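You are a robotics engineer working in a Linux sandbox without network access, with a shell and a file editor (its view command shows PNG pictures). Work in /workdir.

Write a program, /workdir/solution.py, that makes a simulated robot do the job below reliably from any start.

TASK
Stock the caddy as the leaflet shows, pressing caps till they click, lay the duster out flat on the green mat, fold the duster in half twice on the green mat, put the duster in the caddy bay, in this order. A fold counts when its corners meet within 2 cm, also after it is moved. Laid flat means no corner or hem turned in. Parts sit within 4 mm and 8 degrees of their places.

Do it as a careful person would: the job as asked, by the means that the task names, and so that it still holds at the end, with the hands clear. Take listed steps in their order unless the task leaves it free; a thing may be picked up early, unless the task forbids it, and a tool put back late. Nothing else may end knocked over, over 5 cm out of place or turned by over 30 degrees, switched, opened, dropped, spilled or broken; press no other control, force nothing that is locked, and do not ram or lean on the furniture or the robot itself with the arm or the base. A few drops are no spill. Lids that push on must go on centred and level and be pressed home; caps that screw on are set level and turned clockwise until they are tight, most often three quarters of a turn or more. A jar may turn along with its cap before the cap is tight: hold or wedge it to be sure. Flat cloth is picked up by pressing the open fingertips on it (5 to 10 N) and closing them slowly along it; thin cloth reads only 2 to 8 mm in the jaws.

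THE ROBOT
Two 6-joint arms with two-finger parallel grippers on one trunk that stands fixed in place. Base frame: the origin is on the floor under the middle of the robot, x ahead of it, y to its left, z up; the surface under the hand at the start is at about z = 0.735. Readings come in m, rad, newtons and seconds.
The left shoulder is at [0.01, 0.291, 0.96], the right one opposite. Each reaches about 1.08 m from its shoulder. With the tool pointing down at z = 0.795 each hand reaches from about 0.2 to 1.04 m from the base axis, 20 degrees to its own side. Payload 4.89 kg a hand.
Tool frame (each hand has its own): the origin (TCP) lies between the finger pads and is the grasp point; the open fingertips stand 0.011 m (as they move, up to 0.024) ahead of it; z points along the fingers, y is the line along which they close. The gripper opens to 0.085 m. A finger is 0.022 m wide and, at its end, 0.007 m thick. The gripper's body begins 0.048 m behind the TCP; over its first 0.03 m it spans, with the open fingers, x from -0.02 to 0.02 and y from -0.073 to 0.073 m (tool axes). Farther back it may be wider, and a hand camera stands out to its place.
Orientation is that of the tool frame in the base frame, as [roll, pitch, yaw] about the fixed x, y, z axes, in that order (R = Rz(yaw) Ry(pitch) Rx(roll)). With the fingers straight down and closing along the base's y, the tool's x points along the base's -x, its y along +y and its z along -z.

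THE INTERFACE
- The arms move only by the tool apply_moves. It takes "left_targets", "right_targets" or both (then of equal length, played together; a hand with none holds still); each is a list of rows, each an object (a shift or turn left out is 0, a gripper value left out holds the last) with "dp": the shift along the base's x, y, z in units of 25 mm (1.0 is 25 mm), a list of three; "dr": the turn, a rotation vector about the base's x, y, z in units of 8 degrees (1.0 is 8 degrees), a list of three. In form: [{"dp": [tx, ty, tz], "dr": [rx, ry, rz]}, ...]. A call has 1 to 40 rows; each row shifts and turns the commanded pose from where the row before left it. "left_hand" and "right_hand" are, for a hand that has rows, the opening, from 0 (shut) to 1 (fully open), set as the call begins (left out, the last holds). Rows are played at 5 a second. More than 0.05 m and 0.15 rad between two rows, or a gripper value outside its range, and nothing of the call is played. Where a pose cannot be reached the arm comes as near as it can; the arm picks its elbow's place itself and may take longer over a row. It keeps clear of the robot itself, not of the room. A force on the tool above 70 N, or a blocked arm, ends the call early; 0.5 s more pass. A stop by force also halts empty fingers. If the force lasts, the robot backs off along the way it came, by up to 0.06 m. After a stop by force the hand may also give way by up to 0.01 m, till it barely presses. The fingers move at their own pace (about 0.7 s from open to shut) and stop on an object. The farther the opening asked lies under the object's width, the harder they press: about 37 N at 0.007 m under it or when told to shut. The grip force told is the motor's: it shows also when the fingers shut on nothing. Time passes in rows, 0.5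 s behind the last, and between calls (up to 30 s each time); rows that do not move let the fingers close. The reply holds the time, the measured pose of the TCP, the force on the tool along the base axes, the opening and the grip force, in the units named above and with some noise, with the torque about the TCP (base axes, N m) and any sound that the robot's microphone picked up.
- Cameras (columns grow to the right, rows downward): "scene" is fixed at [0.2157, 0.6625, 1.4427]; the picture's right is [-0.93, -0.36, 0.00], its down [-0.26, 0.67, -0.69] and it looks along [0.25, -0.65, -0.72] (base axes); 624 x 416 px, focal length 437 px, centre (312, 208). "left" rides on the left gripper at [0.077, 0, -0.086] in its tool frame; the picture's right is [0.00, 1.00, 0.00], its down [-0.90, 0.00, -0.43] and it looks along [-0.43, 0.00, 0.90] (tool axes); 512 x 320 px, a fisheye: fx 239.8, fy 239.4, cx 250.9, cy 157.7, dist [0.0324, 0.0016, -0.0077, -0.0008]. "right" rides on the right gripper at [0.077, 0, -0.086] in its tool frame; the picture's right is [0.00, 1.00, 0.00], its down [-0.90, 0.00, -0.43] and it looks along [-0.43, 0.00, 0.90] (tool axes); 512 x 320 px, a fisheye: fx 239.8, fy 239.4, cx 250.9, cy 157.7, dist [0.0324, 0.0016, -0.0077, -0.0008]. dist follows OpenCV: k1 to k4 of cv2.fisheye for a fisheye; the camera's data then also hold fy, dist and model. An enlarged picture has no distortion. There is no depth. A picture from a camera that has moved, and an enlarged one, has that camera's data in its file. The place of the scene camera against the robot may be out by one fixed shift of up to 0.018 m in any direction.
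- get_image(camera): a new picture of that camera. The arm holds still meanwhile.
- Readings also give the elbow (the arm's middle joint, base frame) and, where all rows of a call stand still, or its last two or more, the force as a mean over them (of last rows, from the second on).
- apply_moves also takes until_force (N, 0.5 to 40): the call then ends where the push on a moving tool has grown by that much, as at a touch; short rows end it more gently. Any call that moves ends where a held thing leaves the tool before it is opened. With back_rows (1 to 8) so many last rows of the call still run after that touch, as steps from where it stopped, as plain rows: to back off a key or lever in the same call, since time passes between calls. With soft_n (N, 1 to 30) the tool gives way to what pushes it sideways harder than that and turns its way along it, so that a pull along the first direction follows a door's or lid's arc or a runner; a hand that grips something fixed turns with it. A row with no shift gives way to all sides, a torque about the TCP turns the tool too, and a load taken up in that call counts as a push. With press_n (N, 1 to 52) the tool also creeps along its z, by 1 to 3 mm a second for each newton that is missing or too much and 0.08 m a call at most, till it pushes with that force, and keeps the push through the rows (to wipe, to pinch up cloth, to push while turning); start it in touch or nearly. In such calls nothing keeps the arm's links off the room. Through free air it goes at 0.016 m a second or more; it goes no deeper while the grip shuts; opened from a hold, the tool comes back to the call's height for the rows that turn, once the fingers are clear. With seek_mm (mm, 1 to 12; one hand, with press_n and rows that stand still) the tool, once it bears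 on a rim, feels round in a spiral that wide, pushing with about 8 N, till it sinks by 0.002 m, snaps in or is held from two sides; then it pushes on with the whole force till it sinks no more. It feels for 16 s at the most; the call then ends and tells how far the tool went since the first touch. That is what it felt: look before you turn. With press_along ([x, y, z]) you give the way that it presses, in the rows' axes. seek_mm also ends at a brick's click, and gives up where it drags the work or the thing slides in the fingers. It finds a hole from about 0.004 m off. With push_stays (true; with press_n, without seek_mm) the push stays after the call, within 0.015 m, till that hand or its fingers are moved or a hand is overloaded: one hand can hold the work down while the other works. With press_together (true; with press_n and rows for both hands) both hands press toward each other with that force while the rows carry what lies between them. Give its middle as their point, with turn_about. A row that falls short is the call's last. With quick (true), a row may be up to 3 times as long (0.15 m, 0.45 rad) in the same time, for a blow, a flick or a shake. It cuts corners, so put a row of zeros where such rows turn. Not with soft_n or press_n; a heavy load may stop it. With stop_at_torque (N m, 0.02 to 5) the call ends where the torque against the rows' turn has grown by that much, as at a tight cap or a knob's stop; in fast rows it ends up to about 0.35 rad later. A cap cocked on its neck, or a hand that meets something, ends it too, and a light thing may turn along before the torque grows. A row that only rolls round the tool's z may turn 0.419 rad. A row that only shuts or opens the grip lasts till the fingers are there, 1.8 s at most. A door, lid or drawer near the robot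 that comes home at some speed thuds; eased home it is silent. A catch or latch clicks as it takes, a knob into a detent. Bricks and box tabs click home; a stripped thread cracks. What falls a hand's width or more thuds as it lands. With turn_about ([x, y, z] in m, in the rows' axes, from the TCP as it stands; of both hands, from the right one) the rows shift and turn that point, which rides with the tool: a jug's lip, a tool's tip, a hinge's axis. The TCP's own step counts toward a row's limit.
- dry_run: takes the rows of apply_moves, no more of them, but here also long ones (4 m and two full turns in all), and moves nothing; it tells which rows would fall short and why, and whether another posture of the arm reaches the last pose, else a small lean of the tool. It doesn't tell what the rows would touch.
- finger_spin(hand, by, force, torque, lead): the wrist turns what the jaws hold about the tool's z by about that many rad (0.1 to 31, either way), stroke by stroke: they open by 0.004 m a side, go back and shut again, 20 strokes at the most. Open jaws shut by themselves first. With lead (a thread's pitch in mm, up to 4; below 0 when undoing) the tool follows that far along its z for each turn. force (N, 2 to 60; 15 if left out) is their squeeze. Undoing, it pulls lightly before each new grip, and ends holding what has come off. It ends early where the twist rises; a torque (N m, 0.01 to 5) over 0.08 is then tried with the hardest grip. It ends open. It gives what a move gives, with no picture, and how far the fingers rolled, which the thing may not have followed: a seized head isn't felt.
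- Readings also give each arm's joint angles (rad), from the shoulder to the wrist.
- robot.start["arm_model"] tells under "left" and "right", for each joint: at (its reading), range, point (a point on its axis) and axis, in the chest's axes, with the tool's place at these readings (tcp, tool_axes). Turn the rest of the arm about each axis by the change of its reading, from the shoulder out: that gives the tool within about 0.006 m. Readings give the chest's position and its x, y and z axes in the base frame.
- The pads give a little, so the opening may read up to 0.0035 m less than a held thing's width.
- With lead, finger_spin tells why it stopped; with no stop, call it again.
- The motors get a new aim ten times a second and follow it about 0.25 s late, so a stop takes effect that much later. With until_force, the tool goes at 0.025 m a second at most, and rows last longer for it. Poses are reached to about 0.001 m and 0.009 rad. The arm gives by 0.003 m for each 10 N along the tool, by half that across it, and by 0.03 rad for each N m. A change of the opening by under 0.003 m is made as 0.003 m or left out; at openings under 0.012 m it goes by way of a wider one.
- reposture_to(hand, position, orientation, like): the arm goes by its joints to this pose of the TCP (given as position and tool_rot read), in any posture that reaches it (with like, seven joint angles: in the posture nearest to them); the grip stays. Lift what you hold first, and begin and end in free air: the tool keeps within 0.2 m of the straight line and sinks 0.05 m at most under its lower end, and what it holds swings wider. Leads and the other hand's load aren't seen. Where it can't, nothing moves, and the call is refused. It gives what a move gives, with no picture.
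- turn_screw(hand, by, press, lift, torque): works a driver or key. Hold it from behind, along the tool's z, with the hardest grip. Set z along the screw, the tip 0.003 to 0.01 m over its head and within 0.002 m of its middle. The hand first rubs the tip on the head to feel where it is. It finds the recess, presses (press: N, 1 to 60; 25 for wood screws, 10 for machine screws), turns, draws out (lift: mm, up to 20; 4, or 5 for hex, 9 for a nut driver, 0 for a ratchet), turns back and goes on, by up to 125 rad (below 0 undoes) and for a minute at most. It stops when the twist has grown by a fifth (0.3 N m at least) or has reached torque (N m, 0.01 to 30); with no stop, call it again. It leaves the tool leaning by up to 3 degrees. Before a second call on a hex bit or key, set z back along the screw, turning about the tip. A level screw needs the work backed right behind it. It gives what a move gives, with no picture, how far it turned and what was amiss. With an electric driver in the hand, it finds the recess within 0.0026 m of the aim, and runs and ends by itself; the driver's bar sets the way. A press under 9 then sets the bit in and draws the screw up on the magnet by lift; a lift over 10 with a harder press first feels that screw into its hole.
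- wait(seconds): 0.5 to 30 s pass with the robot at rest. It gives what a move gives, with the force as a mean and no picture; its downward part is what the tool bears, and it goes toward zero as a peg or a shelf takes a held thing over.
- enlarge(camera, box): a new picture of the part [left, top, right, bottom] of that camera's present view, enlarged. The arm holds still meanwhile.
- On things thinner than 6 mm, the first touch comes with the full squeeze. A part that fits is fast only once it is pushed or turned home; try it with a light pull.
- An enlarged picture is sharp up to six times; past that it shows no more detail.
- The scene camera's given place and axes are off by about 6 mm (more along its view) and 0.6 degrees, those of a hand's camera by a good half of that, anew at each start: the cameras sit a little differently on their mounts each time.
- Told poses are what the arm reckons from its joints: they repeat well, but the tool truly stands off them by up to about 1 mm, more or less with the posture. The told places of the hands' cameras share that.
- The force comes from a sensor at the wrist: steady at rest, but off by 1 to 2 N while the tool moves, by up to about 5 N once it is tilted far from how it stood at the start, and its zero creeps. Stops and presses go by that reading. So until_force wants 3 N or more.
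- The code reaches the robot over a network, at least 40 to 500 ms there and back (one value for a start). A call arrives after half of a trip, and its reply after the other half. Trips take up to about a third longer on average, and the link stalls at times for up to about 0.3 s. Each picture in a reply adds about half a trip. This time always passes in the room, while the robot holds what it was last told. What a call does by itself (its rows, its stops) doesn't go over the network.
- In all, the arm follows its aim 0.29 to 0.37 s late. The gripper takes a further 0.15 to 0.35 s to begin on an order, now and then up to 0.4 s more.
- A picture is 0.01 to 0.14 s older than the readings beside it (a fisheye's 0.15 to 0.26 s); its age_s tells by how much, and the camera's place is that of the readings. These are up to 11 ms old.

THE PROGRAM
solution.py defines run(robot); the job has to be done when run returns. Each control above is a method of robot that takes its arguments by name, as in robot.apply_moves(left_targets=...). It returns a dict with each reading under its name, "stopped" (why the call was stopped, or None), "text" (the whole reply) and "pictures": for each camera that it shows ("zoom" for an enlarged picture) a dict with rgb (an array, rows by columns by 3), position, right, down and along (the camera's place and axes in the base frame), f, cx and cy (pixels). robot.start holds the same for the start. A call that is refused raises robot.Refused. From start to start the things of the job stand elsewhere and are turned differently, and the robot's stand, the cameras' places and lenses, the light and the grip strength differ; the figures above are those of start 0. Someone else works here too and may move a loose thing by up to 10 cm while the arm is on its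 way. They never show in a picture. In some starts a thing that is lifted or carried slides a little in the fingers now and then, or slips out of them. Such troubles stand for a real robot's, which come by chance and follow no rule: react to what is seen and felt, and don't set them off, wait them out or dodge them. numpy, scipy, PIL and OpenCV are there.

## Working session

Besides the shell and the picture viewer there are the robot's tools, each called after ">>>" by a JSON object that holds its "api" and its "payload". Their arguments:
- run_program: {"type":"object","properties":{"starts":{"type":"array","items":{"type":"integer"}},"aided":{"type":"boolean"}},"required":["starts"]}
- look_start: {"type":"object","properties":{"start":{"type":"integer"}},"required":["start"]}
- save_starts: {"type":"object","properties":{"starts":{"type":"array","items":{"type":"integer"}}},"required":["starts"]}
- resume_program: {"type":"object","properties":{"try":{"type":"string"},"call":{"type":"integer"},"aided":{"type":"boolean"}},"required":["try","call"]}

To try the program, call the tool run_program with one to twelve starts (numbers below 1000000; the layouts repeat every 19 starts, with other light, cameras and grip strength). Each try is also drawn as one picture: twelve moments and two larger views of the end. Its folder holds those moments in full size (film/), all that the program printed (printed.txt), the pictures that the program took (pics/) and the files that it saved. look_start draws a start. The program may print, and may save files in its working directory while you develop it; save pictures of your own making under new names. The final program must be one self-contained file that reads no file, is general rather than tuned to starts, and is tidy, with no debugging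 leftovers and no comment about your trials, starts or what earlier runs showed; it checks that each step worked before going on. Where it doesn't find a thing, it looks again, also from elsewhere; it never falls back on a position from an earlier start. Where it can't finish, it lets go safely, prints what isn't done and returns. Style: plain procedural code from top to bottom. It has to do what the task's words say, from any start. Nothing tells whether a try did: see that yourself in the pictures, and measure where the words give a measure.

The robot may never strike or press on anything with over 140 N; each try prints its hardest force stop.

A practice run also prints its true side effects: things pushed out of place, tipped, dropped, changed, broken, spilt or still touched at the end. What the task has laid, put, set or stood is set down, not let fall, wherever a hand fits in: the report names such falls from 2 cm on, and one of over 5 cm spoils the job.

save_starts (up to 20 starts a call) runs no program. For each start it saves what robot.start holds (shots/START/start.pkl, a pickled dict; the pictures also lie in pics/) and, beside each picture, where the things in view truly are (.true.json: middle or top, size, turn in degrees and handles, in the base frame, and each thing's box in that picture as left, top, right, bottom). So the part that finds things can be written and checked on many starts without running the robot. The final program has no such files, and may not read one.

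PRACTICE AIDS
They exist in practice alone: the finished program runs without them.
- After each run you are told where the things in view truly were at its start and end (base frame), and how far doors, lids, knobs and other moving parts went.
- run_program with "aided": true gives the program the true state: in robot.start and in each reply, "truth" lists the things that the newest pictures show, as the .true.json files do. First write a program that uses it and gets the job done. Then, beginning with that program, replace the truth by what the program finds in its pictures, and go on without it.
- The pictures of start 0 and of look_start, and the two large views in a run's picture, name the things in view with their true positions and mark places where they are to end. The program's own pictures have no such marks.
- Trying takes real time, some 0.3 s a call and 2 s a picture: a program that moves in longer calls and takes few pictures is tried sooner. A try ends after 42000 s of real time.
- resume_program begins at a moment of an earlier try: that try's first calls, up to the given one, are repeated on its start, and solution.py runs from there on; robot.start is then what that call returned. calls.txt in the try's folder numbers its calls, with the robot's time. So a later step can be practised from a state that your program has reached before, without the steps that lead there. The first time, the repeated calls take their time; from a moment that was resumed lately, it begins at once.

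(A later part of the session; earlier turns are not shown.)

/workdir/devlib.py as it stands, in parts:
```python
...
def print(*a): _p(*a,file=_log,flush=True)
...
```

```bash
cd /workdir && cat src/p4_fold.py src/p5_run.py src/dev_head.py src/x_head.py src/m_loop.py build.py
```

```text
# ---------------------------------------------------------------- folding and packing

def fold_once(rim, tries):
    """Pinch the middles of the near and far hems, lift until the halves hang together, and draw them out to the right."""
    ahead = heading(bot["mat"]["yaw"])
    rightward = np.cross(ahead, UP)
    near, far, along = midline(rim, ahead)
    bot["open"] = -rightward
    inset = 0.02 + 0.005 * (tries % 2)
    if not pinch({"left": pose(far - inset * along + 0.036 * UP, bearing(along)),
                  "right": pose(near + inset * along + 0.036 * UP, bearing(along))}):
        return
    grips = {hand: here(hand) for hand in SIDE}
    crests = {hand: fingertips(grips[hand]) - 0.018 * tool_axes(grips[hand])[:, 2] for hand in SIDE}
    middle = (crests["left"] + crests["right"]) / 2
    swing = wrap(bearing(ahead) - bearing(along))

    def held(across, height, tip):
        turn = Rotation.from_rotvec(tip * ahead) * Rotation.from_rotvec(swing * UP)
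        return {hand: carried(grips[hand], middle, mat_point(0.0, across, MAT_TOP + height), turn.as_rotvec()) for hand in SIDE}

    if carry({hand: shifted(grips[hand], 0.15 * UP) for hand in SIDE}, held(0.07, 0.175, 0.0), held(0.06, 0.15, 0.0),
             held(0.0, 0.11, 0.15), held(-0.092, 0.035, 0.5), held(-0.10, 0.025, 0.5), step=0.012):
        slip_off(list(SIDE), 0.04 * rightward)


def slip_off(hands, run):
    """Open the fingers and draw them off a fold level, which tips it over flat."""
    set_jaws({hand: gap(hand) + 0.012 for hand in hands})
    away = {hand: shifted(here(hand), run + 0.004 * UP) for hand in hands}
    play(route([away, {hand: shifted(away[hand], 0.06 * UP) for hand in hands}], step=0.012))
    play(route([{hand: raised(here(hand), CLEAR) for hand in hands}]))


def fold_again(rim, tries):
    """Take both corners of the strip's near end and turn that end over onto the far one."""
    ahead = heading(bot["mat"]["yaw"])
    along = midline(rim, ahead)[2]
    leftward = np.cross(UP, along)
    corners = sorted((at_height(corner, MAT_TOP) for corner in frame_of(rim)), key=lambda corner: corner @ leftward)
    sides = {hand: sorted(pair, key=lambda corner: corner @ along) for hand, pair in (("right", corners[:2]), ("left", corners[2:]))}
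    inset, push = ((0.02, 0.005), (0.012, 0.008), (0.028, 0.011))[tries % 3]
    park("left")
    if not all(scoop(hand, near + inset * along, -SIDE[hand] * leftward, 2, push) for hand, (near, _) in sides.items()):
        return
    log_truth("scooped", "left")
    bot["open"] = unit(along + leftward)

    def turned_over(share, height, roll):
        return {hand: on_tips((1 - share) * (near + inset * along) + share * (far - (inset + 0.004) * along)
                              - (0.001 + (0.006 + 0.05 * height) * SIDE[hand]) * leftward + height * UP, bearing(along) + SIDE[hand] * roll,
                              -SIDE[hand] * leftward * SCOOP_LEAN * (0.94 + 3 * height)) for hand, (near, far) in sides.items()}

    for roll in (2.6, 2.4, 2.2, 2.0):
        stops = within_reach(turned_over(0.05, 0.04, 0.4), turned_over(0.25, 0.085, 1.2), turned_over(0.5, 0.115, 1.7),
                             turned_over(0.8, 0.07, min(roll, 2.3)), turned_over(1.0, 0.03, roll), turned_over(1.0, 0.02, roll))
        if stops:
            if not move(*stops, step=0.015):
                carry(*stops[:2][::-1], turned_over(0.0, 0.016, 0.0), step=0.015)
            log_truth("placed", "left")
            return


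def drag_into_bay(rim, tries):
    """Take the packet by its closed corner and draw it over a corner of the bay, along the bay's diagonal."""
    park("left")
    clear_mat()
    frame = frame_of(rim)
    corner = frame[np.argmax(frame @ heading(bot["mat"]["yaw"] - 2.1)[:2])]
    inward = at_height(unit(frame.mean(0) - corner), 0.0)
    corner = at_height(corner, MAT_TOP) + inward * ((rim - corner) @ inward[:2]).min()
    if not scoop("right", corner, inward, 4, 0.005 + 0.003 * (tries % 3)):
        return
    bay, sockets = at_height(bot["caddy"]["place"], MAT_TOP), bearing(bot["caddy"]["axes"][:, 0])
    way = max((heading(sockets + turn) for turn in (-np.pi / 4, np.pi / 4)), key=lambda way: way @ (bay - corner))
    grip, bot["open"] = here("right"), -way
    yaw = grip[3] + wrap(bearing(way) - bearing(-inward))
    if carry(*({"right": where} for where in (
            on_tips(corner + 0.05 * UP, grip[3], grip[4:]), on_tips(bay - 0.17 * way + 0.055 * UP, yaw, -SCOOP_LEAN * way),
            on_tips(bay - 0.05 * way + 0.055 * UP, yaw, -0.4 * way), on_tips(bay + 0.06 * way + 0.05 * UP, yaw, 0.2 * heading(sockets)),
            on_tips(bay + 0.092 * way + 0.034 * UP, yaw, 0.2 * heading(sockets)))), step=0.012):
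        log_peek("right")
        slip_off(["right"], 0.015 * way)


def corner_height(rim):
    """How high the loose corners of the folded duster stand, from how far they loom beyond their places in a slanting view."""
    middle, way = at_height(rim.mean(0), MAT_TOP), bearing(bot["open"])
    park("left")
    set_jaws({"right": OPEN})
    view = look_from("right", middle, 0.45, way, 0.9, field=0.85)
    loom, eye = duster_outline(view, middle), view["origin"]
    heights = []
    for corner in frame_of(rim):
        if loom is not None and (corner - middle[:2]) @ bot["open"][:2] > 0.04:
            sight = unit(corner - eye[:2])
            near, far = (((points - eye[:2]) @ sight * (np.abs(cross(sight, points - corner)) < 0.02)).max() for points in (rim, loom))
            heights.append((eye[2] - MAT_TOP) * (1 - near / far))
    log("heights", np.round(np.array(heights) * 1000))
    return max(heights, default=1.0)


def pack_duster():
    """Look at the duster, do the step that its state calls for, and so on until it lies folded in the bay."""
    stage, tries, spot = 0, 0, mat_point(0.18, -0.33)
    for _ in range(70):
        rim = view_duster(at_height(spot, MAT_TOP + 0.004 * stage), 0.42 if stage > 1 else 0.55)
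        log_sides(rim, stage)
        if stage == 3 and np.abs(on_caddy(rim)).max() < 0.106 and folded(rim, 2):
            return
        reached = next((k for k in sorted({min(stage + 1, 3), stage, 1} - {0}, reverse=True) if folded(rim, k - 1) and on_mat(rim)), 0)
        stage, tries = (reached, 0) if reached != stage else (stage, tries + 1)
        if tries > 3:
            stage = 0
        log_stage(stage, tries)
        try:
            if stage:
                (fold_once, fold_again, drag_into_bay)[stage - 1](rim, tries)
            bot["lays"].append("folded" if stage else spread(rim))
        except RuntimeError as trouble:
            print("trying again:", trouble)
            log("TROUBLE", traceback.format_exc()[-400:])
            bot["lays"].append("missed")
        set_down()
        spot = (mat_point(0.0, 0.0), mat_point(0.0, -0.03), mat_point(0.06, -0.03), bot["caddy"]["place"])[stage]
    raise RuntimeError("the duster won't come right")


# ---------------------------------------------------------------- moving the caddy

def see_caddy():
    go_and_face("right", bot["caddy"]["place"], 0.40, easy_yaw("right", bot["caddy"]["place"]))
    return track_caddy()


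def carry_caddy(goal):
    """Take the caddy by a side wall, lift it a little and set it down as the goal stands."""
    caddy, pivot = bot["caddy"], np.array([0.025, 0.0, 0.0])
    facing = bearing(caddy["axes"][:, 0])
    turn = wrap(bearing(goal["axes"][:, 0]) - facing)
    start, end = point_of(caddy, pivot), at_height(point_of(goal, pivot), TABLE)
    easy = easy_yaw("right", (start + end) / 2) - turn / 2
    for side, (along, about) in [(side, way) for way in ((0.04, 0.0), (-0.01, np.pi)) for side in (1, -1)]:
        grip = pose(point_of(caddy, np.array([along, side * 0.0985, 0.034])), easy + wrap(facing + about - easy))
        stops = [{"right": carried(grip, start, start + min(1.0, 1.5 * share) * (end - start) + 0.021 * UP, share * turn * UP)}
                 for share in np.linspace(0.0, 1.0, 7)]
        if reachable({"right": raised(grip, 0.90)}, *stops):
            break
    else:
        raise RuntimeError("the caddy is out of reach")
    move({"right": raised(grip, 0.90)}, {"right": shifted(grip, 0.03 * UP)}, jaws={"right": 0.016})
    feel({"right": grip}, 5)
    log("wall", side, along, round(turn, 2), (here("right") - grip)[:3].round(4), force("right"))
    if here("right")[2] < grip[2] + 0.008:
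        set_jaws({"right": 0.0})
        log("wall gap", gap("right"), force("right"), bot["now"]["right_wrist_torque"])
        if gap("right") > 0.002 and move(stops[0], step=0.004):
            log_caddy_state()
            play(route(stops[1:], step=0.005, turn=0.04), until_force=15)
            log_caddy_state()
            feel({"right": raised(here("right"), grip[2] - 0.002)}, 8, 0.002)
            swung = here("right")[3] - grip[3]
            place = here("right")[:3] + spin(swung) @ (caddy["place"] - grip[:3])
            bot["caddy"] = thing(CADDY, at_height(place, caddy["place"][2]), spin(facing + swung))
    set_jaws({"right": 0.016})
    move({"right": shifted(here("right"), 0.04 * UP)}, step=0.015)
    move({"right": raised(here("right"), CLEAR)})


def clear_mat():
    """Stand the caddy to the right of the mat, with a free corner of the bay toward it."""
    for _ in range(5):
        if not see_caddy():
            locate_caddy("right")
        facing = bearing(bot["caddy"]["axes"][:, 0])
        angle = min(bot["mat"]["yaw"] + np.radians([-60, -160]), key=lambda angle: abs(wrap(angle - facing)))
        place = bot["mat"]["middle"] + spin(bot["mat"]["yaw"]) @ [-0.075, -0.44, 0.0] - 0.025 * heading(angle)
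        if length((place - bot["caddy"]["place"])[:2]) < 0.025 and abs(wrap(angle - facing)) < 0.2:
            return
        carry_caddy(thing(CADDY, place, spin(angle)))
    raise RuntimeError("the caddy can't be moved off the mat")


def put_caddy_back(home):
    for _ in range(3):
        if not see_caddy():
            return
        turn = wrap(bearing(home["axes"][:, 0]) - bearing(bot["caddy"]["axes"][:, 0]))
        if length((home["place"] - bot["caddy"]["place"])[:2]) < 0.025 and abs(turn) < 0.25:
            return
        carry_caddy(home)
# ---------------------------------------------------------------- the job

def give_up():
    """Set down whatever the hands hold and take them away."""
    try:
        if holds_part():
            over = pose(mat_point(-0.05, -0.02, CLEAR))
            move({"right": raised(here("right"), CLEAR)}, {"right": over})
            feel({"right": raised(over, TABLE + 0.02)}, 4)
            release(gap("right"))
        elif len(bot["stocked"]) == len(PARTS):
            set_down()
        park("left", "right")
    except (RuntimeError, bot["robot"].Refused) as trouble:
        print("the hands are not clear:", trouble)


def do_job(to_do):
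    park("left", "right")
    calibrate("left")
    locate_mat()
    park("left")
    calibrate("right")
    stock_caddy()
    to_do[:1], home = [], bot["caddy"]
    to_do.append("put the caddy back")
    clear_mat()
    pack_duster()
    to_do.pop(0)
    put_caddy_back(home)
    to_do.pop(0)
    park("left", "right")


def run(robot):
    bot.update(robot=robot, now=robot.start, lens=robot.start["pictures"], survey=[], lays=[], stocked=[], clicks=0,
               mount={hand: np.zeros(6) for hand in SIDE}, balance={hand: np.ones(3, np.float32) for hand in SIDE})
    to_do = ["stock the caddy", "lay the duster flat, fold it twice and put it in the bay"]
    try:
        do_job(to_do)
    except (RuntimeError, robot.Refused) as trouble:
        print("not done:", "; ".join(to_do), "-", trouble)
        give_up()
import os, time, pickle, traceback
_log = open("log.txt", "a"); _t0 = time.time(); _n = [0]
def log(*a): print(f"[{bot['now']['t']:.0f} w{time.time()-_t0:.0f} c{_n[0]}]", *a, file=_log, flush=True)
def log_picture(name, colour): cv2.imwrite(f"{name}_{_n[0]:03d}.png", np.clip(colour, 0, 255).astype(np.uint8)[..., ::-1])
TAG = [""]
def log_view(view):
    d = {k: v for k, v in view.items() if k not in ("rgb", "colour")}
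    d["png"] = cv2.imencode(".png", view["rgb"])[1]; d["tag"] = TAG[0]; d["truth"] = dict(TRUTH); d["now"] = {k: v for k, v in bot["now"].items() if k.startswith(("left_", "right_"))}
    d["mount"] = dict(bot["mount"]); d["balance"] = dict(bot["balance"])
    os.makedirs("views", exist_ok=True); pickle.dump(d, open(f"views/{_n[0]:03d}.pkl", "wb"))
TRUTH = {}
def log_truth(tag, hand):
    if not TRUTH: return
    if hand: bot["robot"].get_image(camera="scene")
    d = TRUTH.get("duster")
    if d:
        k = np.array(d["own_corners"])
        log(" T", tag, d["lies_open"], d["top_z"], np.round((k - (here(hand)[:3] if hand else 0)) * 1000).astype(int).tolist())
TN = {'bottle':'cleaner bottle','tube':'swab tube','brush':'dusting brush','blower':'air blower'}
def log_error(name, item):
    t = TRUTH.get(TN.get(name, name))
    if t: log(" T err", ((middle_of(item) - t["centre"]) * 1000).round(1), t["tilt"])
def log_caddy(name):
    t = TRUTH.get("caddy bay")
    if t: log(" T caddy", ((bot["caddy"]["place"] - t["top"]) * 1000).round(1)[:2], np.degrees(wrap(bearing(bot["caddy"]["axes"][:, 0]) - np.radians(t["yaw"] + 90))).round(1))
def log_held(name, held):
    t = TRUTH.get(TN.get(name, name))
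    if t: log(" T held", ((np.array(t["centre"]) - middle_of(held)) @ tool_axes(here("right")) * 1000).round(1), t["tilt"])
def log_placed(name):
    if not TRUTH: return
    bot["robot"].get_image(camera="right"); t = TRUTH.get(TN.get(name, name))
    log(" T placed", name, ((np.array(t["centre"]) - socket_point(name)) @ bot["caddy"]["axes"] * 1000).round(1), t["tilt"])
def startno(): return int(os.getcwd().split("start")[-1].split("_")[0])
class Spy:
    def __init__(s, r):
        s.r = r; s.start = r.start; s.Refused = r.Refused; s.seen(r.start)
    def seen(s, got):
        for t in got.get("truth") or []: TRUTH[t["name"]] = t
    def __getattr__(s, name):
        def call(**k):
            got = getattr(s.r, name)(**k); _n[0] += 1; s.seen(got)
            if got.get("stopped") and "as was asked" not in got["stopped"]: log("STOP", got["stopped"][:260])
            if name == "dry_run":
                if "every row" not in got["text"]: log("DRY", got["text"][:140])
            elif name not in ("enlarge", "get_image"):
                for l in got["text"].split("\n"):
                    if not l.startswith(("t:", "left_", "right_", "chest", "stopped", "left joints allow", "right joints allow", "stops so far")): log("TXT", l[:220])
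            return got
        return call
def dev_begin(robot):
    robot = Spy(robot)
    lens = {h: robot.start["pictures"].get(h) or robot.get_image(camera=h)["pictures"][h] for h in SIDE}
    bot.update(robot=robot, now=robot.start if "left_position" in robot.start else robot.r.wait(seconds=0.5), lens=lens,
               survey=[], lays=[], clicks=0, stocked=[], mount={h: np.zeros(6) for h in SIDE}, balance={h: np.ones(3, np.float32) for h in SIDE})
    return robot
def log_stop(attempt):
    if attempt >= bot.get("most", 99): raise RuntimeError("enough")
PEEK = [False]
def log_peek(hand, size=0.12):
    if PEEK[0]: log_picture("peek", np.rot90(look(hand, fingertips(here(hand)), size)["rgb"], 2))
def log_caddy_state():
    if not TRUTH: return
    bot["robot"].get_image(camera="right"); t = TRUTH["cleaning caddy"]
    log(" T caddy", t["centre"], t["yaw"], t.get("tilt"), gap("right"), force("right"), bot["now"]["right_wrist_torque"])
STEPS = [0]
def log_stage(stage, tries):
    STEPS[0] += 1; log("STAGE", stage, tries)
    if STEPS[0] > bot.get("most", 99) or stage == 0 and time.time() - _t0 > 60 * bot.get("minutes", 999): raise KeyError("enough")
LEV = {}
def log_lever(hands, zero):
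    out = []
    for h in hands:
        w = np.array([*bot["now"][h + "_force"], *bot["now"][h + "_wrist_torque"]])
        if zero: LEV[h] = w
        else:
            w = w - LEV[h]; ax = tool_axes(here(h)); out.append((h[0], round(w[2], 1), round(1000 * (w[3:] @ ax[:, 0]) / max(w[2], 1)), round(1000 * (here(h)[2] - 0.7594), 1), round(length(here(h)[4:]), 1)))
    if out: log("lever", out)
def log_sides(rim, stage):
    if stage and "open" in bot and folded(rim, min(stage, 2)):
        corner_height(rim)
        if stage < 3:
            park("right"); mid = rim.mean(0)
            for c in frame_of(rim):
                if (c - mid) @ bot["open"][:2] > 0.04:
                    v = look_from("left", at_height(c + 0.1 * (mid - c), 0.745), 0.42, -1.57, 0.9, field=0.28); log_picture("side", v["rgb"])
CAL = {18: ([0.00311, 0.00152, -0.00999, 0.00363, 0.00712, -0.0039], [0.968, 1, 1.053], [0.653, 0.187], 87.2),
       0: ([-0.00022, 0.00058, -0.00804, -2e-05, -0.00046, 0.00359], [0.983, 1, 1.019], [0.457, 0.171], 3.8),
       6: ([-0.0035, -0.00146, 0.00242, 0.00205, -0.00036, 0.00177], [0.957, 1, 1.013], [0.49, 0.339], 6.3)}
def setup(robot):
    robot = dev_begin(robot); robot.get_image(camera="scene")
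    mount, balance, spot, angle = CAL[startno()]
    bot["mount"]["left"] = np.array(mount); bot["balance"]["left"] = np.array(balance, np.float32)
    spot = at_height(spot, MAT_TOP)
    bot["mat"] = {"middle": spot, "centre": np.clip([0.52, 0.15, MAT_TOP], spot - [0.035, 0.03, 0.0], spot + [0.03, 0.0, 0.0]), "yaw": wrap(np.radians(angle), np.pi / 2)}
    t = TRUTH["caddy bay"]; bot["caddy"] = thing(CADDY, at_height(t["top"], TABLE), spin(np.radians(t["yaw"] + 90)))
    return robot
def side_shot(name):
    c = np.array(TRUTH["duster"]["centre"]); p = bot["robot"].get_image(camera="scene")["pictures"]["scene"]
    u, v = project(dict(p, origin=p["position"], axes=np.array([p["right"], p["down"], p["along"]]).T), c)
    u, v = np.clip(u, 110, 514), np.clip(v, 90, 326)
    log_picture(name, bot["robot"].enlarge(camera="scene", box=[float(u - 110), float(v - 90), float(u + 110), float(v + 90)])["pictures"]["zoom"]["rgb"])
def peek(spot, toward, name="peek"):
    v = look_from("left", at_height(spot, 0.75), 0.26, toward, 0.9, field=0.8); log_picture(name, v["rgb"])
def runno(): return int(os.path.basename(os.getcwd())[:3])
def spread_log(tag=""):
    k = np.array(TRUTH["duster"]["own_corners"]); d = length(k[:, None] - k[None])
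    log(" SPREAD", tag, round(d.max() * 1000), [round(d[i, (i + 1) % 4] * 1000) for i in range(4)], np.round((k - k.mean(0)) * 1000).astype(int).tolist())
def run(robot):
    robot = dev_begin(robot); bot["minutes"] = 115; home = None
    try:
        park("left", "right"); calibrate("left"); locate_mat(); park("left"); calibrate("right")
        stock_caddy(); home = bot["caddy"]; clear_mat()
        while True:
            pack_duster(); log("DONE"); spread_log()
    except KeyError as e:
        log("ENOUGH", repr(e))
    except Exception:
        log("FAILED", traceback.format_exc()[-600:])
    if home: park("left"); put_caddy_back(home); log("HOME", (bot["caddy"]["place"] - home["place"]).round(3)); park("left", "right")
import sys,os,re
parts=[f for f in ('p1_base','p2_parts','p3_cloth','p4_fold','p5_run') if os.path.exists(f'src/{f}.py')]
s='\n\n'.join(open(f'src/{f}.py').read() for f in parts)
if sys.argv[1]=='final':
    s=''.join(l for l in s.splitlines(True) if not re.match(r'\s*log(_\w+)?\(',l))
else:
    s+='\n\n'+open('src/dev_head.py').read()+open('src/x_head.py').read()+'\n'+open(sys.argv[2]).read()
compile(s,'solution.py','exec'); open('solution.py','w').write(s)
```

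```bash
cd /workdir && sed -n 1,330p src/p2_parts.py
```

```text
# ---------------------------------------------------------------- shapes of the rigid things

def turned(*pieces):
    """A round thing as convex pieces, each given by its paint and its (height, radius) steps in mm."""
    circle = np.array([heading(k * np.pi / 12) for k in range(24)])
    return [(name, np.vstack([r * circle + z * UP for z, r in steps]) / 1000) for name, *steps in pieces]


def block(xs, ys, zs):
    return np.array([[x, y, z] for x in xs for y in ys for z in zs]) / 1000


# lead: how far it slides into its place. grip and waist: where to hold it standing and lying.
PARTS = {
    "bottle": dict(socket=0, lead=0.014, grip=0.058, waist=0.040, width=0.034, shape=turned(
        (None, (0, 17), (22, 17)), ("teal", (22, 17), (60, 17)), (None, (60, 17), (68, 17), (72.5, 13)),
        ("black", (72.5, 6.5), (82, 6.3), (88, 5)))),
    "bottle cap": dict(socket=0, lead=0.016, onto="bottle", seat=0.0725, grip=0.028, waist=0.0125, width=0.027, shape=turned(
        ("teal", (0, 13.3), (21.5, 13.3), (25, 11.5)))),
    "tube": dict(socket=1, lead=0.014, grip=0.055, waist=0.033, width=0.028, shape=turned(
        (None, (0, 14), (23, 14)), ("red", (23, 14), (50, 14)), (None, (50, 14), (57, 14)),
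        (None, (57, 11.5), (64, 11.5), (70, 9)))),
    "tube cap": dict(socket=1, lead=0.013, onto="tube", seat=0.057, grip=0.027, waist=0.010, width=0.031, shape=turned(
        ("red", (0, 15.4), (18.5, 15.4), (20, 14.5)))),
    "brush": dict(socket=2, lead=0.014, grip=0.071, waist=0.024, width=0.021, shape=turned(
        ("brown", (0, 11), (39, 11)), ("brown", (39, 11), (42, 14), (45, 14)), (None, (45, 10.3), (56.5, 10.3)),
        ("black", (56.5, 10.2), (70, 10.2), (79, 9.3)))),
    "brush cap": dict(socket=2, lead=0.035, onto="brush", seat=0.045, grip=0.036, waist=0.020, width=0.028, shape=turned(
        ("green", (0, 14), (37.5, 14), (40, 12.5)))),
    "blower": dict(socket=3, lead=0.014, grip=0.061, waist=0.046, width=0.042, shape=turned(
        ("orange", (0, 13.3), (18, 13.3)),
        ("orange", (18, 13.3), (27, 18.5), (37, 21), (46, 21.5), (56, 19.8), (66, 15), (72.5, 4.5)),
        ("black", (72.5, 4.3), (104, 2)))),
}

# The caddy's own axes start under the middle of the bay, with x toward the sockets.
SOCKETS = np.array([[125.7, 74.0, 6.0], [125.7, 26.0, 6.0], [125.7, -18.2, 6.0], [125.7, -68.3, 6.0]]) / 1000
CADDY = [("blue", block((-101, 101), (-101, 101), (0, 24.8))), ("blue", block((101, 150), (-101, 101), (0, 5))),
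         *[("blue", turned((None, (0, radius), (14, radius)))[0][1] + socket)
           for socket, radius in zip(SOCKETS, (21, 18, 15, 17.5))]]

# Ways in which a fit may shift and turn a thing.
SHIFT_X, SHIFT_Y, SHIFT_Z, TURN_X, TURN_Y, TURN_Z = np.eye(6)


# ---------------------------------------------------------------- fitting shapes to pictures

def thing(shape, place, axes):
    return {"shape": shape, "place": np.array(place, float), "axes": axes}


def nudged(item, change):
    return thing(item["shape"], item["place"] + change[:3], Rotation.from_rotvec(change[3:]).as_matrix() @ item["axes"])


def point_of(item, own):
    return item["place"] + own @ item["axes"].T


def paints_of(item):
    return sorted({name for name, _ in item["shape"] if name})


def mask_of(view, name):
    """Where the picture shows that paint; the lettering on the labels is filled in."""
    if name not in view:
        view[name] = paint(view["colour"], name)
        if name in ("teal", "red"):
            across = 1 + 2 * round(0.0012 * len(view[name]) / view["size"])
            brush = cv2.getStructuringElement(cv2.MORPH_ELLIPSE, (across, across))
            view[name] = cv2.morphologyEx(view[name].astype(np.uint8), cv2.MORPH_CLOSE, brush) > 0
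    return view[name]


def beyond(view, item, name, pixels):
    """How far, in mm, each pixel lies outside what the thing would show of that paint."""
    eye = (view["origin"] - item["place"]) @ item["axes"][:, 2]
    outside = np.full(len(pixels), 1e3)
    for own_name, points in sorted(item["shape"], key=lambda piece: -abs(piece[1][:, 2].mean() - eye)):
        sides = ConvexHull(project(view, point_of(item, points))).equations
        off = (pixels @ sides[:, :2].T + sides[:, 2]).max(1)
        outside = np.minimum(outside, off) if own_name == name else np.maximum(outside, -off)
    depth = (point_of(item, item["shape"][-1][1].mean(0) / 2) - view["origin"]) @ view["axes"][:, 2]
    return outside * 1000 * depth / view["f"]


def borders(view, item, within):
    """For each of the thing's paints, the pixels on that paint's border close to where it is expected."""
    found = []
    for name in paints_of(item):
        mask = mask_of(view, name)
        border = ndimage.binary_dilation(mask) & ~ndimage.binary_erosion(mask, border_value=1)
        pixels = np.argwhere(border)[:, ::-1].astype(float)
        pixels = pixels[np.abs(beyond(view, item, name, pixels)) < within]
        found.append((name, pixels[::1 + len(pixels) // 300]))
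    return found


def fit(views, item, freedoms, reach=8.0):
    """Move the thing, in the ways that it is free to, until its outlines lie on those in the pictures."""
    ways = np.array(freedoms) * [1e-3, 1e-3, 1e-3, 0.02, 0.02, 0.02]
    for within in (reach, reach / 2.5, reach / 6):
        seen = [(view, *border) for view in views for border in borders(view, item, within)]

        def misses(amounts):
            moved = nudged(item, amounts @ ways)
            return np.concatenate([0.05 * amounts, *(beyond(view, moved, name, pixels) for view, name, pixels in seen)])

        best = least_squares(misses, np.zeros(len(ways)), loss="cauchy", f_scale=within / 4, max_nfev=12)
        item = nudged(item, best.x @ ways)
    return item


def pixels_round(view, item):
    corners = project(view, point_of(item, np.vstack([points for _, points in item["shape"]])))
    low, high = corners.min(0), corners.max(0)
    return np.stack(np.meshgrid(*np.linspace(1.2 * low - 0.2 * high, 1.2 * high - 0.2 * low, 48).T), -1).reshape(-1, 2)


def likeness(views, item):
    """From 0 to 1, how well the pictures show the thing at that place."""
    common = either = 0
    for view in views:
        pixels = pixels_round(view, item)
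        for name in paints_of(item):
            painted = sample(mask_of(view, name).astype(np.uint8), pixels[None])[0] > 0
            off = beyond(view, item, name, pixels)
            common += (painted & (off < 0)).sum()
            either += ((off < 0) | (painted & (off < 5))).sum()
    return common / max(either, 1)


def floor_at(point):
    """The height of the table, or of the bay's floor if the point is over it."""
    caddy = bot["caddy"]
    own = (point - caddy["place"]) @ caddy["axes"]
    return caddy["place"][2] + 0.006 if np.abs(own[:2]).max() < 0.096 else TABLE


def lying_axes(way):
    return np.array([-UP, heading(way + np.pi / 2), heading(way)]).T


def lies(item):
    return abs(item["axes"][2, 2]) < 0.7


def middle_of(item):
    return point_of(item, item["shape"][-1][1][:, 2].max() / 2 * UP)


def refit(views, item, reach=8.0):
    """The part fitted anew where it rests, with its likeness."""
    item = fit(views, item, [SHIFT_X, SHIFT_Y, TURN_Z] if lies(item) else [SHIFT_X, SHIFT_Y], reach)
    return dict(item, likeness=likeness(views, item))


def centred_on(view, item, name, pixel):
    """The thing slid along the table until what it shows of that paint is centred on the pixel."""
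    pixels = pixels_round(view, item)
    shown = pixels[beyond(view, item, name, pixels) < 0.5]
    if len(shown) == 0:
        return item
    z = middle_of(item)[2]
    return dict(item, place=item["place"] + on_level(view, pixel, z) - on_level(view, shown.mean(0), z))


def sightings(views, name):
    """Every patch of the part's paint in the first view, taken as that part standing and as that part lying."""
    view, shape = views[0], PARTS[name]["shape"]
    main = next(paint_name for paint_name, _ in shape if paint_name)
    height, radius = shape[-1][1][:, 2].max(), max(points[:, 0].max() for _, points in shape)
    labels, count = ndimage.label(ndimage.binary_closing(mask_of(view, main), iterations=3))
    found = []
    for k in range(1, count + 1):
        pixels = np.argwhere(labels == k)[:, ::-1]
        spot = on_level(view, pixels.mean(0), TABLE + height / 2)
        if not 0.6e-4 < len(pixels) * (length(spot - view["origin"]) / view["f"]) ** 2 < 35e-4:
            continue
        foot = at_height(spot, floor_at(spot))
        guesses = [thing(shape, foot + radius * UP - height / 2 * heading(way), lying_axes(way))
                   for way in np.arange(12) * np.pi / 6]
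        upright, *fallen = [centred_on(view, item, main, pixels.mean(0)) for item in [thing(shape, foot, np.eye(3)), *guesses]]
        found += [refit(views, upright), refit(views, max(fallen, key=lambda item: likeness(views, item)))]
    return found


# ---------------------------------------------------------------- finding the caddy and the parts

def locate_caddy(hand):
    """Look for the caddy from high up; its lettering tells which end is the bay."""
    for x, y in ((0.48, -0.05), (0.50, -0.25), (0.50, 0.15), (0.65, -0.10)):
        spot = np.array([x, y, TABLE])
        colour, places = plan_view(look_from(hand, spot, 0.55, 0.0, 0.15, field=1.5), spot, 0.33, TABLE + 0.015, 0.003)
        blue = largest(ndimage.binary_opening(paint(colour, "blue"), iterations=2))
        if blue.sum() < 1000:
            continue
        spot = places[blue].mean(0)
        view = look_from(hand, spot, 0.48, easy_yaw(hand, spot), 0.1)
        colour, places = plan_view(view, spot, 0.22, TABLE + 0.02, 0.002)
        blue = largest(ndimage.binary_opening(paint(colour, "blue"), iterations=2))
        if blue.sum() < 5000:
            continue
        centre, sides, angle = cv2.minAreaRect((places[blue][:, :2] * 1000).astype(np.float32))
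        way = np.radians(angle) + (np.pi / 2 if sides[1] > sides[0] else 0.0)
        ends = [thing(CADDY, at_height(np.array(centre) / 1000, TABLE + 0.001) - 0.0245 * heading(w), spin(w))
                for w in (way, way + np.pi)]
        letters = np.array([[[u, v, 0.006] for u in np.arange(-0.01, 0.01, 0.001) for v in np.arange(-0.03, 0.03, 0.001)]])
        caddy = min(ends, key=lambda end: sample(mask_of(view, "blue").astype(np.uint8),
                                                 project(view, point_of(end, letters))).sum())
        caddy = fit([view], caddy, [SHIFT_X, SHIFT_Y, TURN_Z], 16.0)
        log("caddy", caddy["place"].round(4), likeness([view], caddy))
        if likeness([view], caddy) > 0.75:
            bot["caddy"] = caddy
            return view
    raise RuntimeError("the caddy is not to be seen")


def calibrate(hand):
    """Find the camera's colour cast, and how it sits on the hand, from several looks at the caddy."""
    views = [locate_caddy(hand)]
    blue = np.median(views[0]["colour"][mask_of(views[0], "blue")], axis=0)
    bot["balance"][hand] = (np.array([0.737, 1.0, 1.328]) * blue[1] / blue).astype(np.float32)
    caddy = bot["caddy"]
    for swing, aside in ((-1.4, 0.06), (-0.4, -0.07), (0.4, 0.07), (1.4, -0.06)):
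        yaw = easy_yaw(hand, caddy["place"]) + swing
        spot = point_of(caddy, np.array([0.025, 0.0, 0.0])) + aside * heading(yaw + np.pi / 2) - 0.03 * heading(yaw)
        views.append(look_from(hand, spot, 0.30, yaw, 0.25, field=1.5))
    spread = np.array([0.003] * 3 + [0.006] * 3 + [0.02, 0.02, 0.0, 0.008, 0.008, 0.2])
    change = np.zeros(12)
    for within in (14.0, 5.0, 2.0):
        seen = [borders(corrected(view, change[:6]), nudged(caddy, change[6:]), within)[0][1] for view in views]

        def misses(amounts):
            moved = nudged(caddy, (amounts * spread)[6:])
            return np.concatenate([0.3 * amounts, *(beyond(corrected(view, (amounts * spread)[:6]), moved, "blue", pixels)
                                                    for view, pixels in zip(views, seen))])

        best = least_squares(misses, change / np.maximum(spread, 1e-9), loss="cauchy", f_scale=within / 4, max_nfev=15)
        change = best.x * spread
    log("calibrated", hand, (change * 1000).round(1), np.median(np.abs(best.fun)).round(2))
    bot["mount"][hand], bot["caddy"] = change[:6], nudged(caddy, change[6:])


def track_caddy():
    """Look at the caddy and fit it anew; False if the picture's blue does not keep to its outline."""
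    view = look("right", bot["caddy"]["place"], 0.35)
    caddy = fit([view], bot["caddy"], [SHIFT_X, SHIFT_Y, TURN_Z], 10.0)
    pixels = np.argwhere(largest(mask_of(view, "blue")))[::17, ::-1].astype(float)
    if len(pixels) < 200:
        return False
    off = beyond(view, caddy, "blue", pixels)
    log("track", ((caddy["place"] - bot["caddy"]["place"]) * 1000).round(1), (off > 2).mean().round(3), (np.abs(off) < 4).mean().round(3))
    if (off > 2).mean() > 0.015 or (np.abs(off) < 4).mean() < 0.01:
        return False
    bot["caddy"] = caddy
    return True


def socket_point(name, height=0.0):
    return point_of(bot["caddy"], SOCKETS[PARTS[name]["socket"]] + height * UP)


def inspect(name, spot):
    """Look at a spot from aslant and from above; the part if it is there, and the view from above."""
    yaw = easy_yaw("right", spot)
    views = [look_from("right", spot, 0.30, yaw, 0.5, field=0.5), look_from("right", spot, 0.33, yaw)]
    rivals = [other for other in PARTS if PARTS[other]["socket"] == PARTS[name]["socket"] and other not in bot["stocked"]]
    found = [(item["likeness"] - 0.02 * lies(item), other, item) for other in rivals for item in sightings(views, other)
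             if length((middle_of(item) - spot)[:2]) < 0.035]
    log("inspect", name, [(other, lies(item), round(merit, 2)) for merit, other, item in found])
    merit, other, item = max(found, key=lambda entry: entry[0], default=(0.0, None, None))
    return (item, views[1]) if other == name and merit > 0.5 else None


def find(name, guess=None):
    """Find a loose part: at the guess, then in the pictures at hand, then in new ones from all round."""
    found = guess is not None and inspect(name, guess)
    if found:
        return found
    lookouts = [(0.55, -0.30, 0.3), (0.38, -0.16, 1.2), (0.72, -0.16, 0.6), (0.72, -0.46, 0.0), (0.38, -0.46, -0.9),
                (0.55, -0.30, -1.2), (0.52, 0.05, 0.9), (0.35, -0.30, 2.0), (0.78, -0.30, 0.3), (0.55, -0.62, -0.5),
                (0.52, 0.25, 1.0), (0.55, -0.10, 2.0)]
    views, tried = list(bot["survey"]), []
    for lookout in [None, *lookouts]:
        if lookout:
            views = [look_from("right", np.array([*lookout[:2], 0.76]), 0.50, lookout[2], 0.55, field=0.85)]
            bot["survey"] = bot["survey"][-5:] + views
        seen = [(item["likeness"] * (0.55 if lies(item) and name != "brush cap" else 1.0), middle_of(item))
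                for view in views for item in sightings([view], name)]
        for merit, spot in sorted(seen, key=lambda entry: -entry[0]):
            taken = tried + [socket_point(other, 0.04) for other in bot["stocked"]]
            if merit < 0.35 or any(length((spot - other)[:2]) < 0.025 for other in taken):
                continue
            tried.append(spot)
            found = spot[0] > 0.15 and length(spot[:2] - [0.06, -0.42]) < 0.92 and inspect(name, spot)
            if found:
                return found
    raise RuntimeError(f"the {name} is not to be found")


def clutter(view, centre, item=None):
    """Blurred plans of what stands round the centre, leaving out the given part, and of the duster."""
    colour, places = plan_view(view, centre, 0.42, TABLE + 0.01, 0.003)
    _, saturation, brightness = tint(colour)
    level = np.log(brightness + 10)
    edges = ndimage.maximum_filter(level, 3) - ndimage.minimum_filter(level, 3) > 0.25
    mat = ndimage.binary_dilation(paint(colour, "mat"), iterations=2)
    seen = ndimage.binary_erosion(brightness > 0, iterations=3)
    busy = (edges | (saturation > 0.45) | paint(colour, "blue") | paint(colour, "black")) & ~mat & seen
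    if item:
        whole = dict(item, shape=[("any", points) for _, points in item["shape"]])
        busy &= beyond(view, whole, "any", project(view, places).reshape(-1, 2)).reshape(busy.shape) > 7
    log_picture("clutter", colour * (1 - 0.6 * busy[..., None]))
    return ndimage.gaussian_filter(busy + 0.2 * ~seen, 2.5), ndimage.gaussian_filter(1.0 * paint(colour, "yellow"), 1.0), places[0, 0]


# The gripper's knuckles, body and camera, in the tool's axes.
HAND = np.vstack([block((-20, 0, 20), range(-70, 71, 14), (-48, -70)), block(range(40, 101, 15), (-22, 0, 22), (-66, -95)),
                  block(range(-40, 41, 20), range(-40, 41, 20), range(-95, -230, -25))])


def crowding(plan, where, opening):
    """How much of the clutter lies under the low parts of a hand at that pose, and how much cloth between its pads."""
    busy, cloth, corner = plan
    reach = opening * 500
    fingers = block((-11, 0, 11), (-reach - 10, -reach, reach, reach + 10), (20, 0, -20))
    points, between = (where[:3] + own @ tool_axes(where).T
                       for own in (np.vstack([fingers, HAND]), block([0], np.linspace(-reach, reach, 31), [0])))
    lowness = np.clip((TABLE + 0.13 - points[:, 2]) / 0.1, 0, 1) ** 2 + 0.1 * (points[:, 2] < TABLE + 0.125)
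```

```bash
cd /workdir && sed -n 330,622p src/p2_parts.py; nproc; free -g; python3 -c "import mujoco; print(mujoco.__version__)"; pip list 2>/dev/null | head -50; which gcc g++ cc
```

```text
    lowness = np.clip((TABLE + 0.13 - points[:, 2]) / 0.1, 0, 1) ** 2 + 0.1 * (points[:, 2] < TABLE + 0.125)
    return (lowness @ ndimage.map_coordinates(busy, ((corner - points)[:, :2] / 0.003).T, order=1, cval=0.2)
            + 3 * ndimage.map_coordinates(cloth, ((corner - between)[:, :2] / 0.003).T, order=1).sum())


# ---------------------------------------------------------------- stocking the caddy

def grip_on(name, item, yaw, lean):
    if lies(item):
        return pose(point_of(item, PARTS[name]["waist"] * UP) + 0.015 * UP, yaw, lean)
    return pose(at_height(item["place"], floor_at(item["place"]) + PARTS[name]["grip"]), yaw, lean)


def way_to_grip(name, item, plan, opening):
    """The least crowded yaw that is in reach, with a lean where the upright hand does not get there."""
    easy = easy_yaw("right", item["place"])
    turns = np.arange(-2.2, 2.21, 0.2)
    if lies(item):
        turns = [turn for turn in wrap(bearing(item["axes"][:, 2]) - easy + np.array([0.0, np.pi])) if abs(turn) < 2.7]
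    outward = unit(at_height(item["place"] - [0.06, -0.42, 0.0], 0.0)) * (1 if length(item["place"][:2]) > 0.6 else -1)
    for slant in (0.0, 0.25, 0.45):
        ways = [(easy + turn, slant * np.sign(heading(easy + turn) @ outward)) for turn in turns
                if lies(item) or not slant or abs(heading(easy + turn) @ outward) > 0.7]
        ways.sort(key=lambda way: crowding(plan, grip_on(name, item, *way), opening) + 0.05 * abs(way[0] - easy))
        for way in ways[:6]:
            if reachable(*({"right": shifted(grip_on(name, item, *way), rise * UP)} for rise in (0.14, 0.07, 0.0))):
                return way
    raise RuntimeError(f"the {name} is out of reach")


def grasp(name, item, plan):
    """Close the right hand on the part from above and lift it; returns how it sits in the tool's axes."""
    part = PARTS[name]
    opening = min(OPEN, part["width"] + 0.026)
    yaw, lean = way_to_grip(name, item, plan, opening)
    move({"right": raised(grip_on(name, item, yaw, lean), 0.90)}, jaws={"right": opening})
    stay(["right"], 1)
    item = refit([look("right", middle_of(item), 0.13)], item)
    log("hover", name, round(item["likeness"], 2), "yaw", round(yaw, 1), lean, "crowd", round(crowding(plan, grip_on(name, item, yaw, lean), opening), 2))
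    log_error(name, item)
    if item["likeness"] < 0.5:
        return None
    if lies(item):
        yaw += wrap(bearing(item["axes"][:, 2]) - yaw, np.pi)
    goal = grip_on(name, item, yaw, lean)
    move({"right": raised(goal, goal[2] + (0.9 - goal[2]) * 0.7)}, step=0.02)
    there = not feel({"right": goal}, 5) and refit([look("right", middle_of(item), 0.12)], item)
    log("down", there and (round(there["likeness"], 2), ((there["place"] - item["place"]) * 1000).round(1)))
    if there and there["likeness"] > 0.45 and length(there["place"] - item["place"]) < 0.004:
        set_jaws({"right": part["width"] - 0.008})
        log("gripped", gap("right"), bot["now"]["right_grip_force"])
        if holds_part() and gap("right") < part["width"] + 0.004:
            start = here("right")
            axes = tool_axes(start)
            own = thing(item["shape"], (item["place"] - start[:3]) @ axes * [1, 0, 1], axes.T @ item["axes"])
            kept = move({"right": shifted(start, 0.02 * UP)}, {"right": shifted(start, 0.135 * UP)}, step=0.03)
            return own if kept else None
    set_jaws({"right": opening})
    move({"right": raised(here("right"), CLEAR)})
    return None


def holds_part():
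    return bot["now"]["right_grip_force"] > 4 and gap("right") > 0.012


def in_hand(own, where=None):
    where = here("right") if where is None else where
    axes = tool_axes(where)
    return thing(own["shape"], where[:3] + axes @ own["place"], axes @ own["axes"])


def check_hold(name, own):
    """Look whether the held part has slid or swung between the pads; how it sits now, or None if that is unclear."""
    held, start = in_hand(own), here("right")
    axes = tool_axes(start)
    view = look("right", middle_of(held), 0.12)
    swing = [*np.cross(axes[:, 1], held["place"] - start[:3]) * 20, *axes[:, 1]]
    best, merit = held, likeness([view], held) + 0.04
    for freedoms, doubt in (([-SHIFT_Z], 0.0), ([-SHIFT_Z, swing], 0.08)):
        fitted = fit([view], held, freedoms, 10.0)
        log("hold", round(likeness([view], held), 2), round(likeness([view], fitted), 2), ((middle_of(fitted) - middle_of(held)) @ axes * 1000).round(1), np.degrees(Rotation.from_matrix(fitted["axes"] @ held["axes"].T).as_rotvec() @ axes[:, 1]).round(1), gap("right"))
        if likeness([view], fitted) - doubt > merit:
            best, merit = fitted, likeness([view], fitted)
    log_held(name, held)
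    if merit < 0.52:
        return None
    return thing(own["shape"], (best["place"] - start[:3]) @ axes, axes.T @ best["axes"])


def pose_to_set(own, point, yaw):
    """The pose at which the held part stands upright with its foot at the point."""
    axis = own["axes"][:, 2]
    where = pose([0.0, 0.0, 0.0], yaw, np.arctan2(-axis[0], -axis[2]))
    where[:3] = point - in_hand(own, where)["place"]
    return where


def release(width):
    set_jaws({"right": width + 0.016})
    start = here("right")
    move({"right": shifted(start, 0.05 * UP)}, {"right": raised(start, CLEAR)}, step=0.03)


def clear_spots():
    """Free places, each with a yaw, for turning a part over; the freest first."""
    spots = []
    for centre in np.array([[0.50, -0.25, TABLE], [0.48, 0.12, TABLE]]):
        plan = clutter(look_from("right", centre, 0.58, 0.0, field=1.2), centre)
        for x in np.arange(-0.12, 0.16, 0.03):
            for y in np.arange(-0.15, 0.16, 0.03):
                for yaw in np.arange(-1.5, 2.0, 0.5):
                    spot = centre + [x, y, 0.025]
                    crowd = sum(crowding(plan, pose(spot, yaw, lean), width)
                                for lean, width in ((-0.8, 0.0), (0.0, OPEN), (0.8, 0.04)))
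                    spots.append((crowd + 0.1 * length(spot - centre), spot, yaw))
        spots.sort(key=lambda entry: entry[0])
        log("spots", [(round(c, 2), p.round(2), y) for c, p, y in spots[:2]])
        if spots[0][0] < 0.05:
            break
    return [(spot, yaw) for _, spot, yaw in spots[:40]]


def set_aside(name, own, spots, turn_over):
    """Set the held part down in a free place; to turn it over, grip it again aslant and give it a quarter turn."""
    part = PARTS[name]
    sense = -1 if own["axes"][0, 2] > 0.7 else 1

    def leaning(spot, yaw, lean):
        where = pose([0.0, 0.0, 0.0], yaw, sense * lean * np.pi / 4)
        where[:3] = spot - 0.015 * tool_axes(where)[:, 2]
        return {"right": where}

    for spot, yaw in spots:
        if reachable(leaning(spot + 0.15 * UP, yaw, 0), leaning(spot, yaw, -1), leaning(spot + 0.05 * UP, yaw, 1)):
            break
    else:
        raise RuntimeError(f"there is no room to set the {name} down")
    if not move({"right": pose(at_height(spot, 0.90), yaw)}, {"right": pose(spot + 0.075 * UP, yaw)}):
        return spot
    feel({"right": pose(at_height(spot, TABLE + 0.02), yaw)}, 4)
    spot = at_height(spot, TABLE + max(0.018, part["width"] / 2 + 0.003))
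    log("laid", spot.round(4), force("right"), sense)
    set_jaws({"right": part["width"] + 0.008})
    if turn_over and not play(route([leaning(spot, yaw, -k / 4) for k in range(1, 5)], turn=0.1), until_force=10):
        set_jaws({"right": part["width"] - 0.008})
        log("regrip", gap("right"))
        aloft = at_height(spot, TABLE + part["waist"] + 0.025)
        if move(*(leaning(aloft, yaw, k / 2) for k in range(-2, 3)), turn=0.1):
            feel(leaning(at_height(spot, TABLE + 0.008), yaw, 1), 4)
        log("stood", here("right")[2].round(4), force("right"))
    set_jaws({"right": part["width"] + 0.02})
    move({"right": shifted(here("right"), 0.06 * UP - 0.04 * tool_axes(here("right"))[:, 2])},
         {"right": pose(at_height(spot, CLEAR), yaw)}, step=0.03)
    return spot


def open_end_first(item):
    """The lying cap with its axis pointing away from the end that shows the dark bore."""
    middle, easy = middle_of(item), easy_yaw("right", item["place"])
    flipped = thing(item["shape"], 2 * middle - item["place"], spin(np.pi) @ item["axes"])
    best = (0.0, item)
    for facing, other in ((item, flipped), (flipped, item)):
        toward = bearing(facing["axes"][:, 2])
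        if best[0] > 0.8 or not reachable({"right": viewpoint(middle, 0.3, easy, 0.6, toward)}):
            continue
        view = look_from("right", middle, 0.3, easy, 0.6, toward, 0.35)
        facing = refit([view], facing)
        disc = np.array([[[x, y, 0.0] for x in (-0.004, -0.002, 0.0, 0.002) for y in (-0.003, 0.0, 0.003)]])
        end, side = [np.median(sample(view["colour"], project(view, points)).max(-1))
                     for points in (point_of(facing, disc), middle + 0.013 * UP + disc)]
        log("end", round(facing["likeness"], 2), round(end / side, 2))
        best = max(best, (facing["likeness"], facing if end < 0.52 * side else other), key=lambda entry: entry[0])
    return best[1]


def pick_up(name, guess):
    """Get the part into the right hand, upright; returns how it sits there."""
    for _ in range(8):
        item, view = find(name, guess)
        guess = middle_of(item)
        plan = clutter(view, guess, item)
        if lies(item) and "onto" in PARTS[name]:
            item = open_end_first(item)
        spots = clear_spots() if lies(item) else None
        own = grasp(name, item, plan)
        if own and spots:
            guess = set_aside(name, own, spots, True)
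        elif own:
            return own
    raise RuntimeError(f"the {name} can't be picked up")


def row_yaw():
    """A yaw at which the fingers close across the row of sockets."""
    easy = easy_yaw("right", bot["caddy"]["place"])
    return easy + wrap(bearing(bot["caddy"]["axes"][:, 1]) - easy, np.pi)


def hover_over_socket(name, own):
    """Carry the part over its socket and see where the caddy is now; False if the part is lost on the way."""
    for _ in range(3):
        start = here("right")
        over = pose_to_set(own, at_height(socket_point(name), 0.875), row_yaw())
        if not move({"right": shifted(start, UP * max(0.0, over[2] - start[2]))}, {"right": over}, ease=0.3):
            return False
        stay(["right"], 1)
        if track_caddy():
            return True
        locate_caddy("right")
    raise RuntimeError("the caddy can't be made out")


def put_in(name, own):
    """Set the held part into its socket, or the held cap onto its part; False if it is lost or won't go in."""
    part = PARTS[name]
    seat = part.get("seat", 0.0)
    for aside in ((0.0, 0.0), (0.0, 0.0), (0.003, 0.0), (-0.003, 0.0), (0.0, 0.003), (0.0, -0.003)):
        own = hover_over_socket(name, own) and check_hold(name, own)
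        if not own:
            return False
        log_caddy(name)
        goal = pose_to_set(own, socket_point(name, seat) + spin(row_yaw()) @ [*aside, 0.0], row_yaw())
        if not move({"right": shifted(goal, (part["lead"] + 0.012) * UP)}, step=0.03):
            return False
        feel({"right": shifted(goal, -0.004 * UP)}, 4)
        log("touch", ((here("right") - goal)[:3] * 1000).round(1), force("right"))
        for _ in range(5):
            before = here("right")[2]
            if before - goal[2] < 0.002 or not holds_part():
                break
            stay(["right"], 4, press_n=10, soft_n=1, press_along=[0.0, 0.0, -1.0])
            log("ease", ((here("right") - goal)[:3] * 1000).round(1), force("right"))
            if before - here("right")[2] < 0.0003:
                break
        if not holds_part():
            return False
        if here("right")[2] - goal[2] < 0.45 * part["lead"]:
            release(part["width"])
            return True
    return False


def press_cap(name):
    """Push on the cap's top with the shut fingertips, harder each time, until it clicks."""
    top = pose(socket_point(name, PARTS[name]["seat"] + PARTS[name]["shape"][-1][1][:, 2].max() + 0.024), row_yaw())
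    move({"right": shifted(top, 0.05 * UP)}, {"right": shifted(top, 0.014 * UP)}, jaws={"right": 0.006}, step=0.03)
    clicks = bot["clicks"]
    feel({"right": shifted(top, -0.006 * UP)}, 4)
    for newtons in (25, 35, 45, 52, 52):
        stay(["right"], 5, press_n=newtons)
        log("press", newtons, ((here("right") - top)[:3] * 1000).round(1), force("right"))
        if bot["clicks"] > clicks or here("right")[2] < top[2] - 0.005:
            break
    move({"right": shifted(here("right"), 0.05 * UP)}, step=0.03)


def in_place(name):
    """Look across the row of sockets: does the part stand in its place?"""
    part = PARTS[name]
    easy = easy_yaw("right", bot["caddy"]["place"])
    across = easy + wrap(bearing(bot["caddy"]["axes"][:, 0]) - easy, np.pi)
    go_and_face("right", socket_point(name, 0.04), 0.30, across, 0.5)
    if not track_caddy():
        locate_caddy("right")
        go_and_face("right", socket_point(name, 0.04), 0.30, across, 0.5)
    expected = thing(part["shape"], socket_point(name, part.get("seat", 0.0)), bot["caddy"]["axes"])
    view = look("right", middle_of(expected), 0.14)
    seen = refit([view], expected)
    log("in place?", name, round(seen["likeness"], 2), ((seen["place"] - expected["place"]) * 1000).round(1))
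    return seen["likeness"] > 0.5 and length(seen["place"] - expected["place"]) < 0.004


def stock_caddy():
    for name, part in PARTS.items():
        guess = None
        for _ in range(8):
            own = pick_up(name, guess)
            clicks = bot["clicks"]
            if put_in(name, own) and in_place(name):
                break
            guess = set_aside(name, own, clear_spots(), "onto" in part) if holds_part() else None
        else:
            raise RuntimeError(f"the {name} won't go into its place")
        for _ in range(3 if "onto" in part else 0):
            press_cap(name)
            log("CLICKS", bot["clicks"] - clicks)
            if bot["clicks"] > clicks or not in_place(name):
                break
        if "onto" in part and bot["clicks"] == clicks:
            print(f"not done: the {name} did not click")
        bot["stocked"].append(name)
        log_placed(name)
2
               total        used        free      shared  buff/cache   available
Mem:               3           0           3           0           0           3
Swap:              0           0           0
3.10.0which: no gcc in (/usr/local/sbin:/usr/local/bin:/usr/sbin:/usr/bin:/sbin:/bin)
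which: no g++ in (/usr/local/sbin:/usr/local/bin:/usr/sbin:/usr/bin:/sbin:/bin)
which: no cc in (/usr/local/sbin:/usr/local/bin:/usr/sbin:/usr/bin:/sbin:/bin)
```

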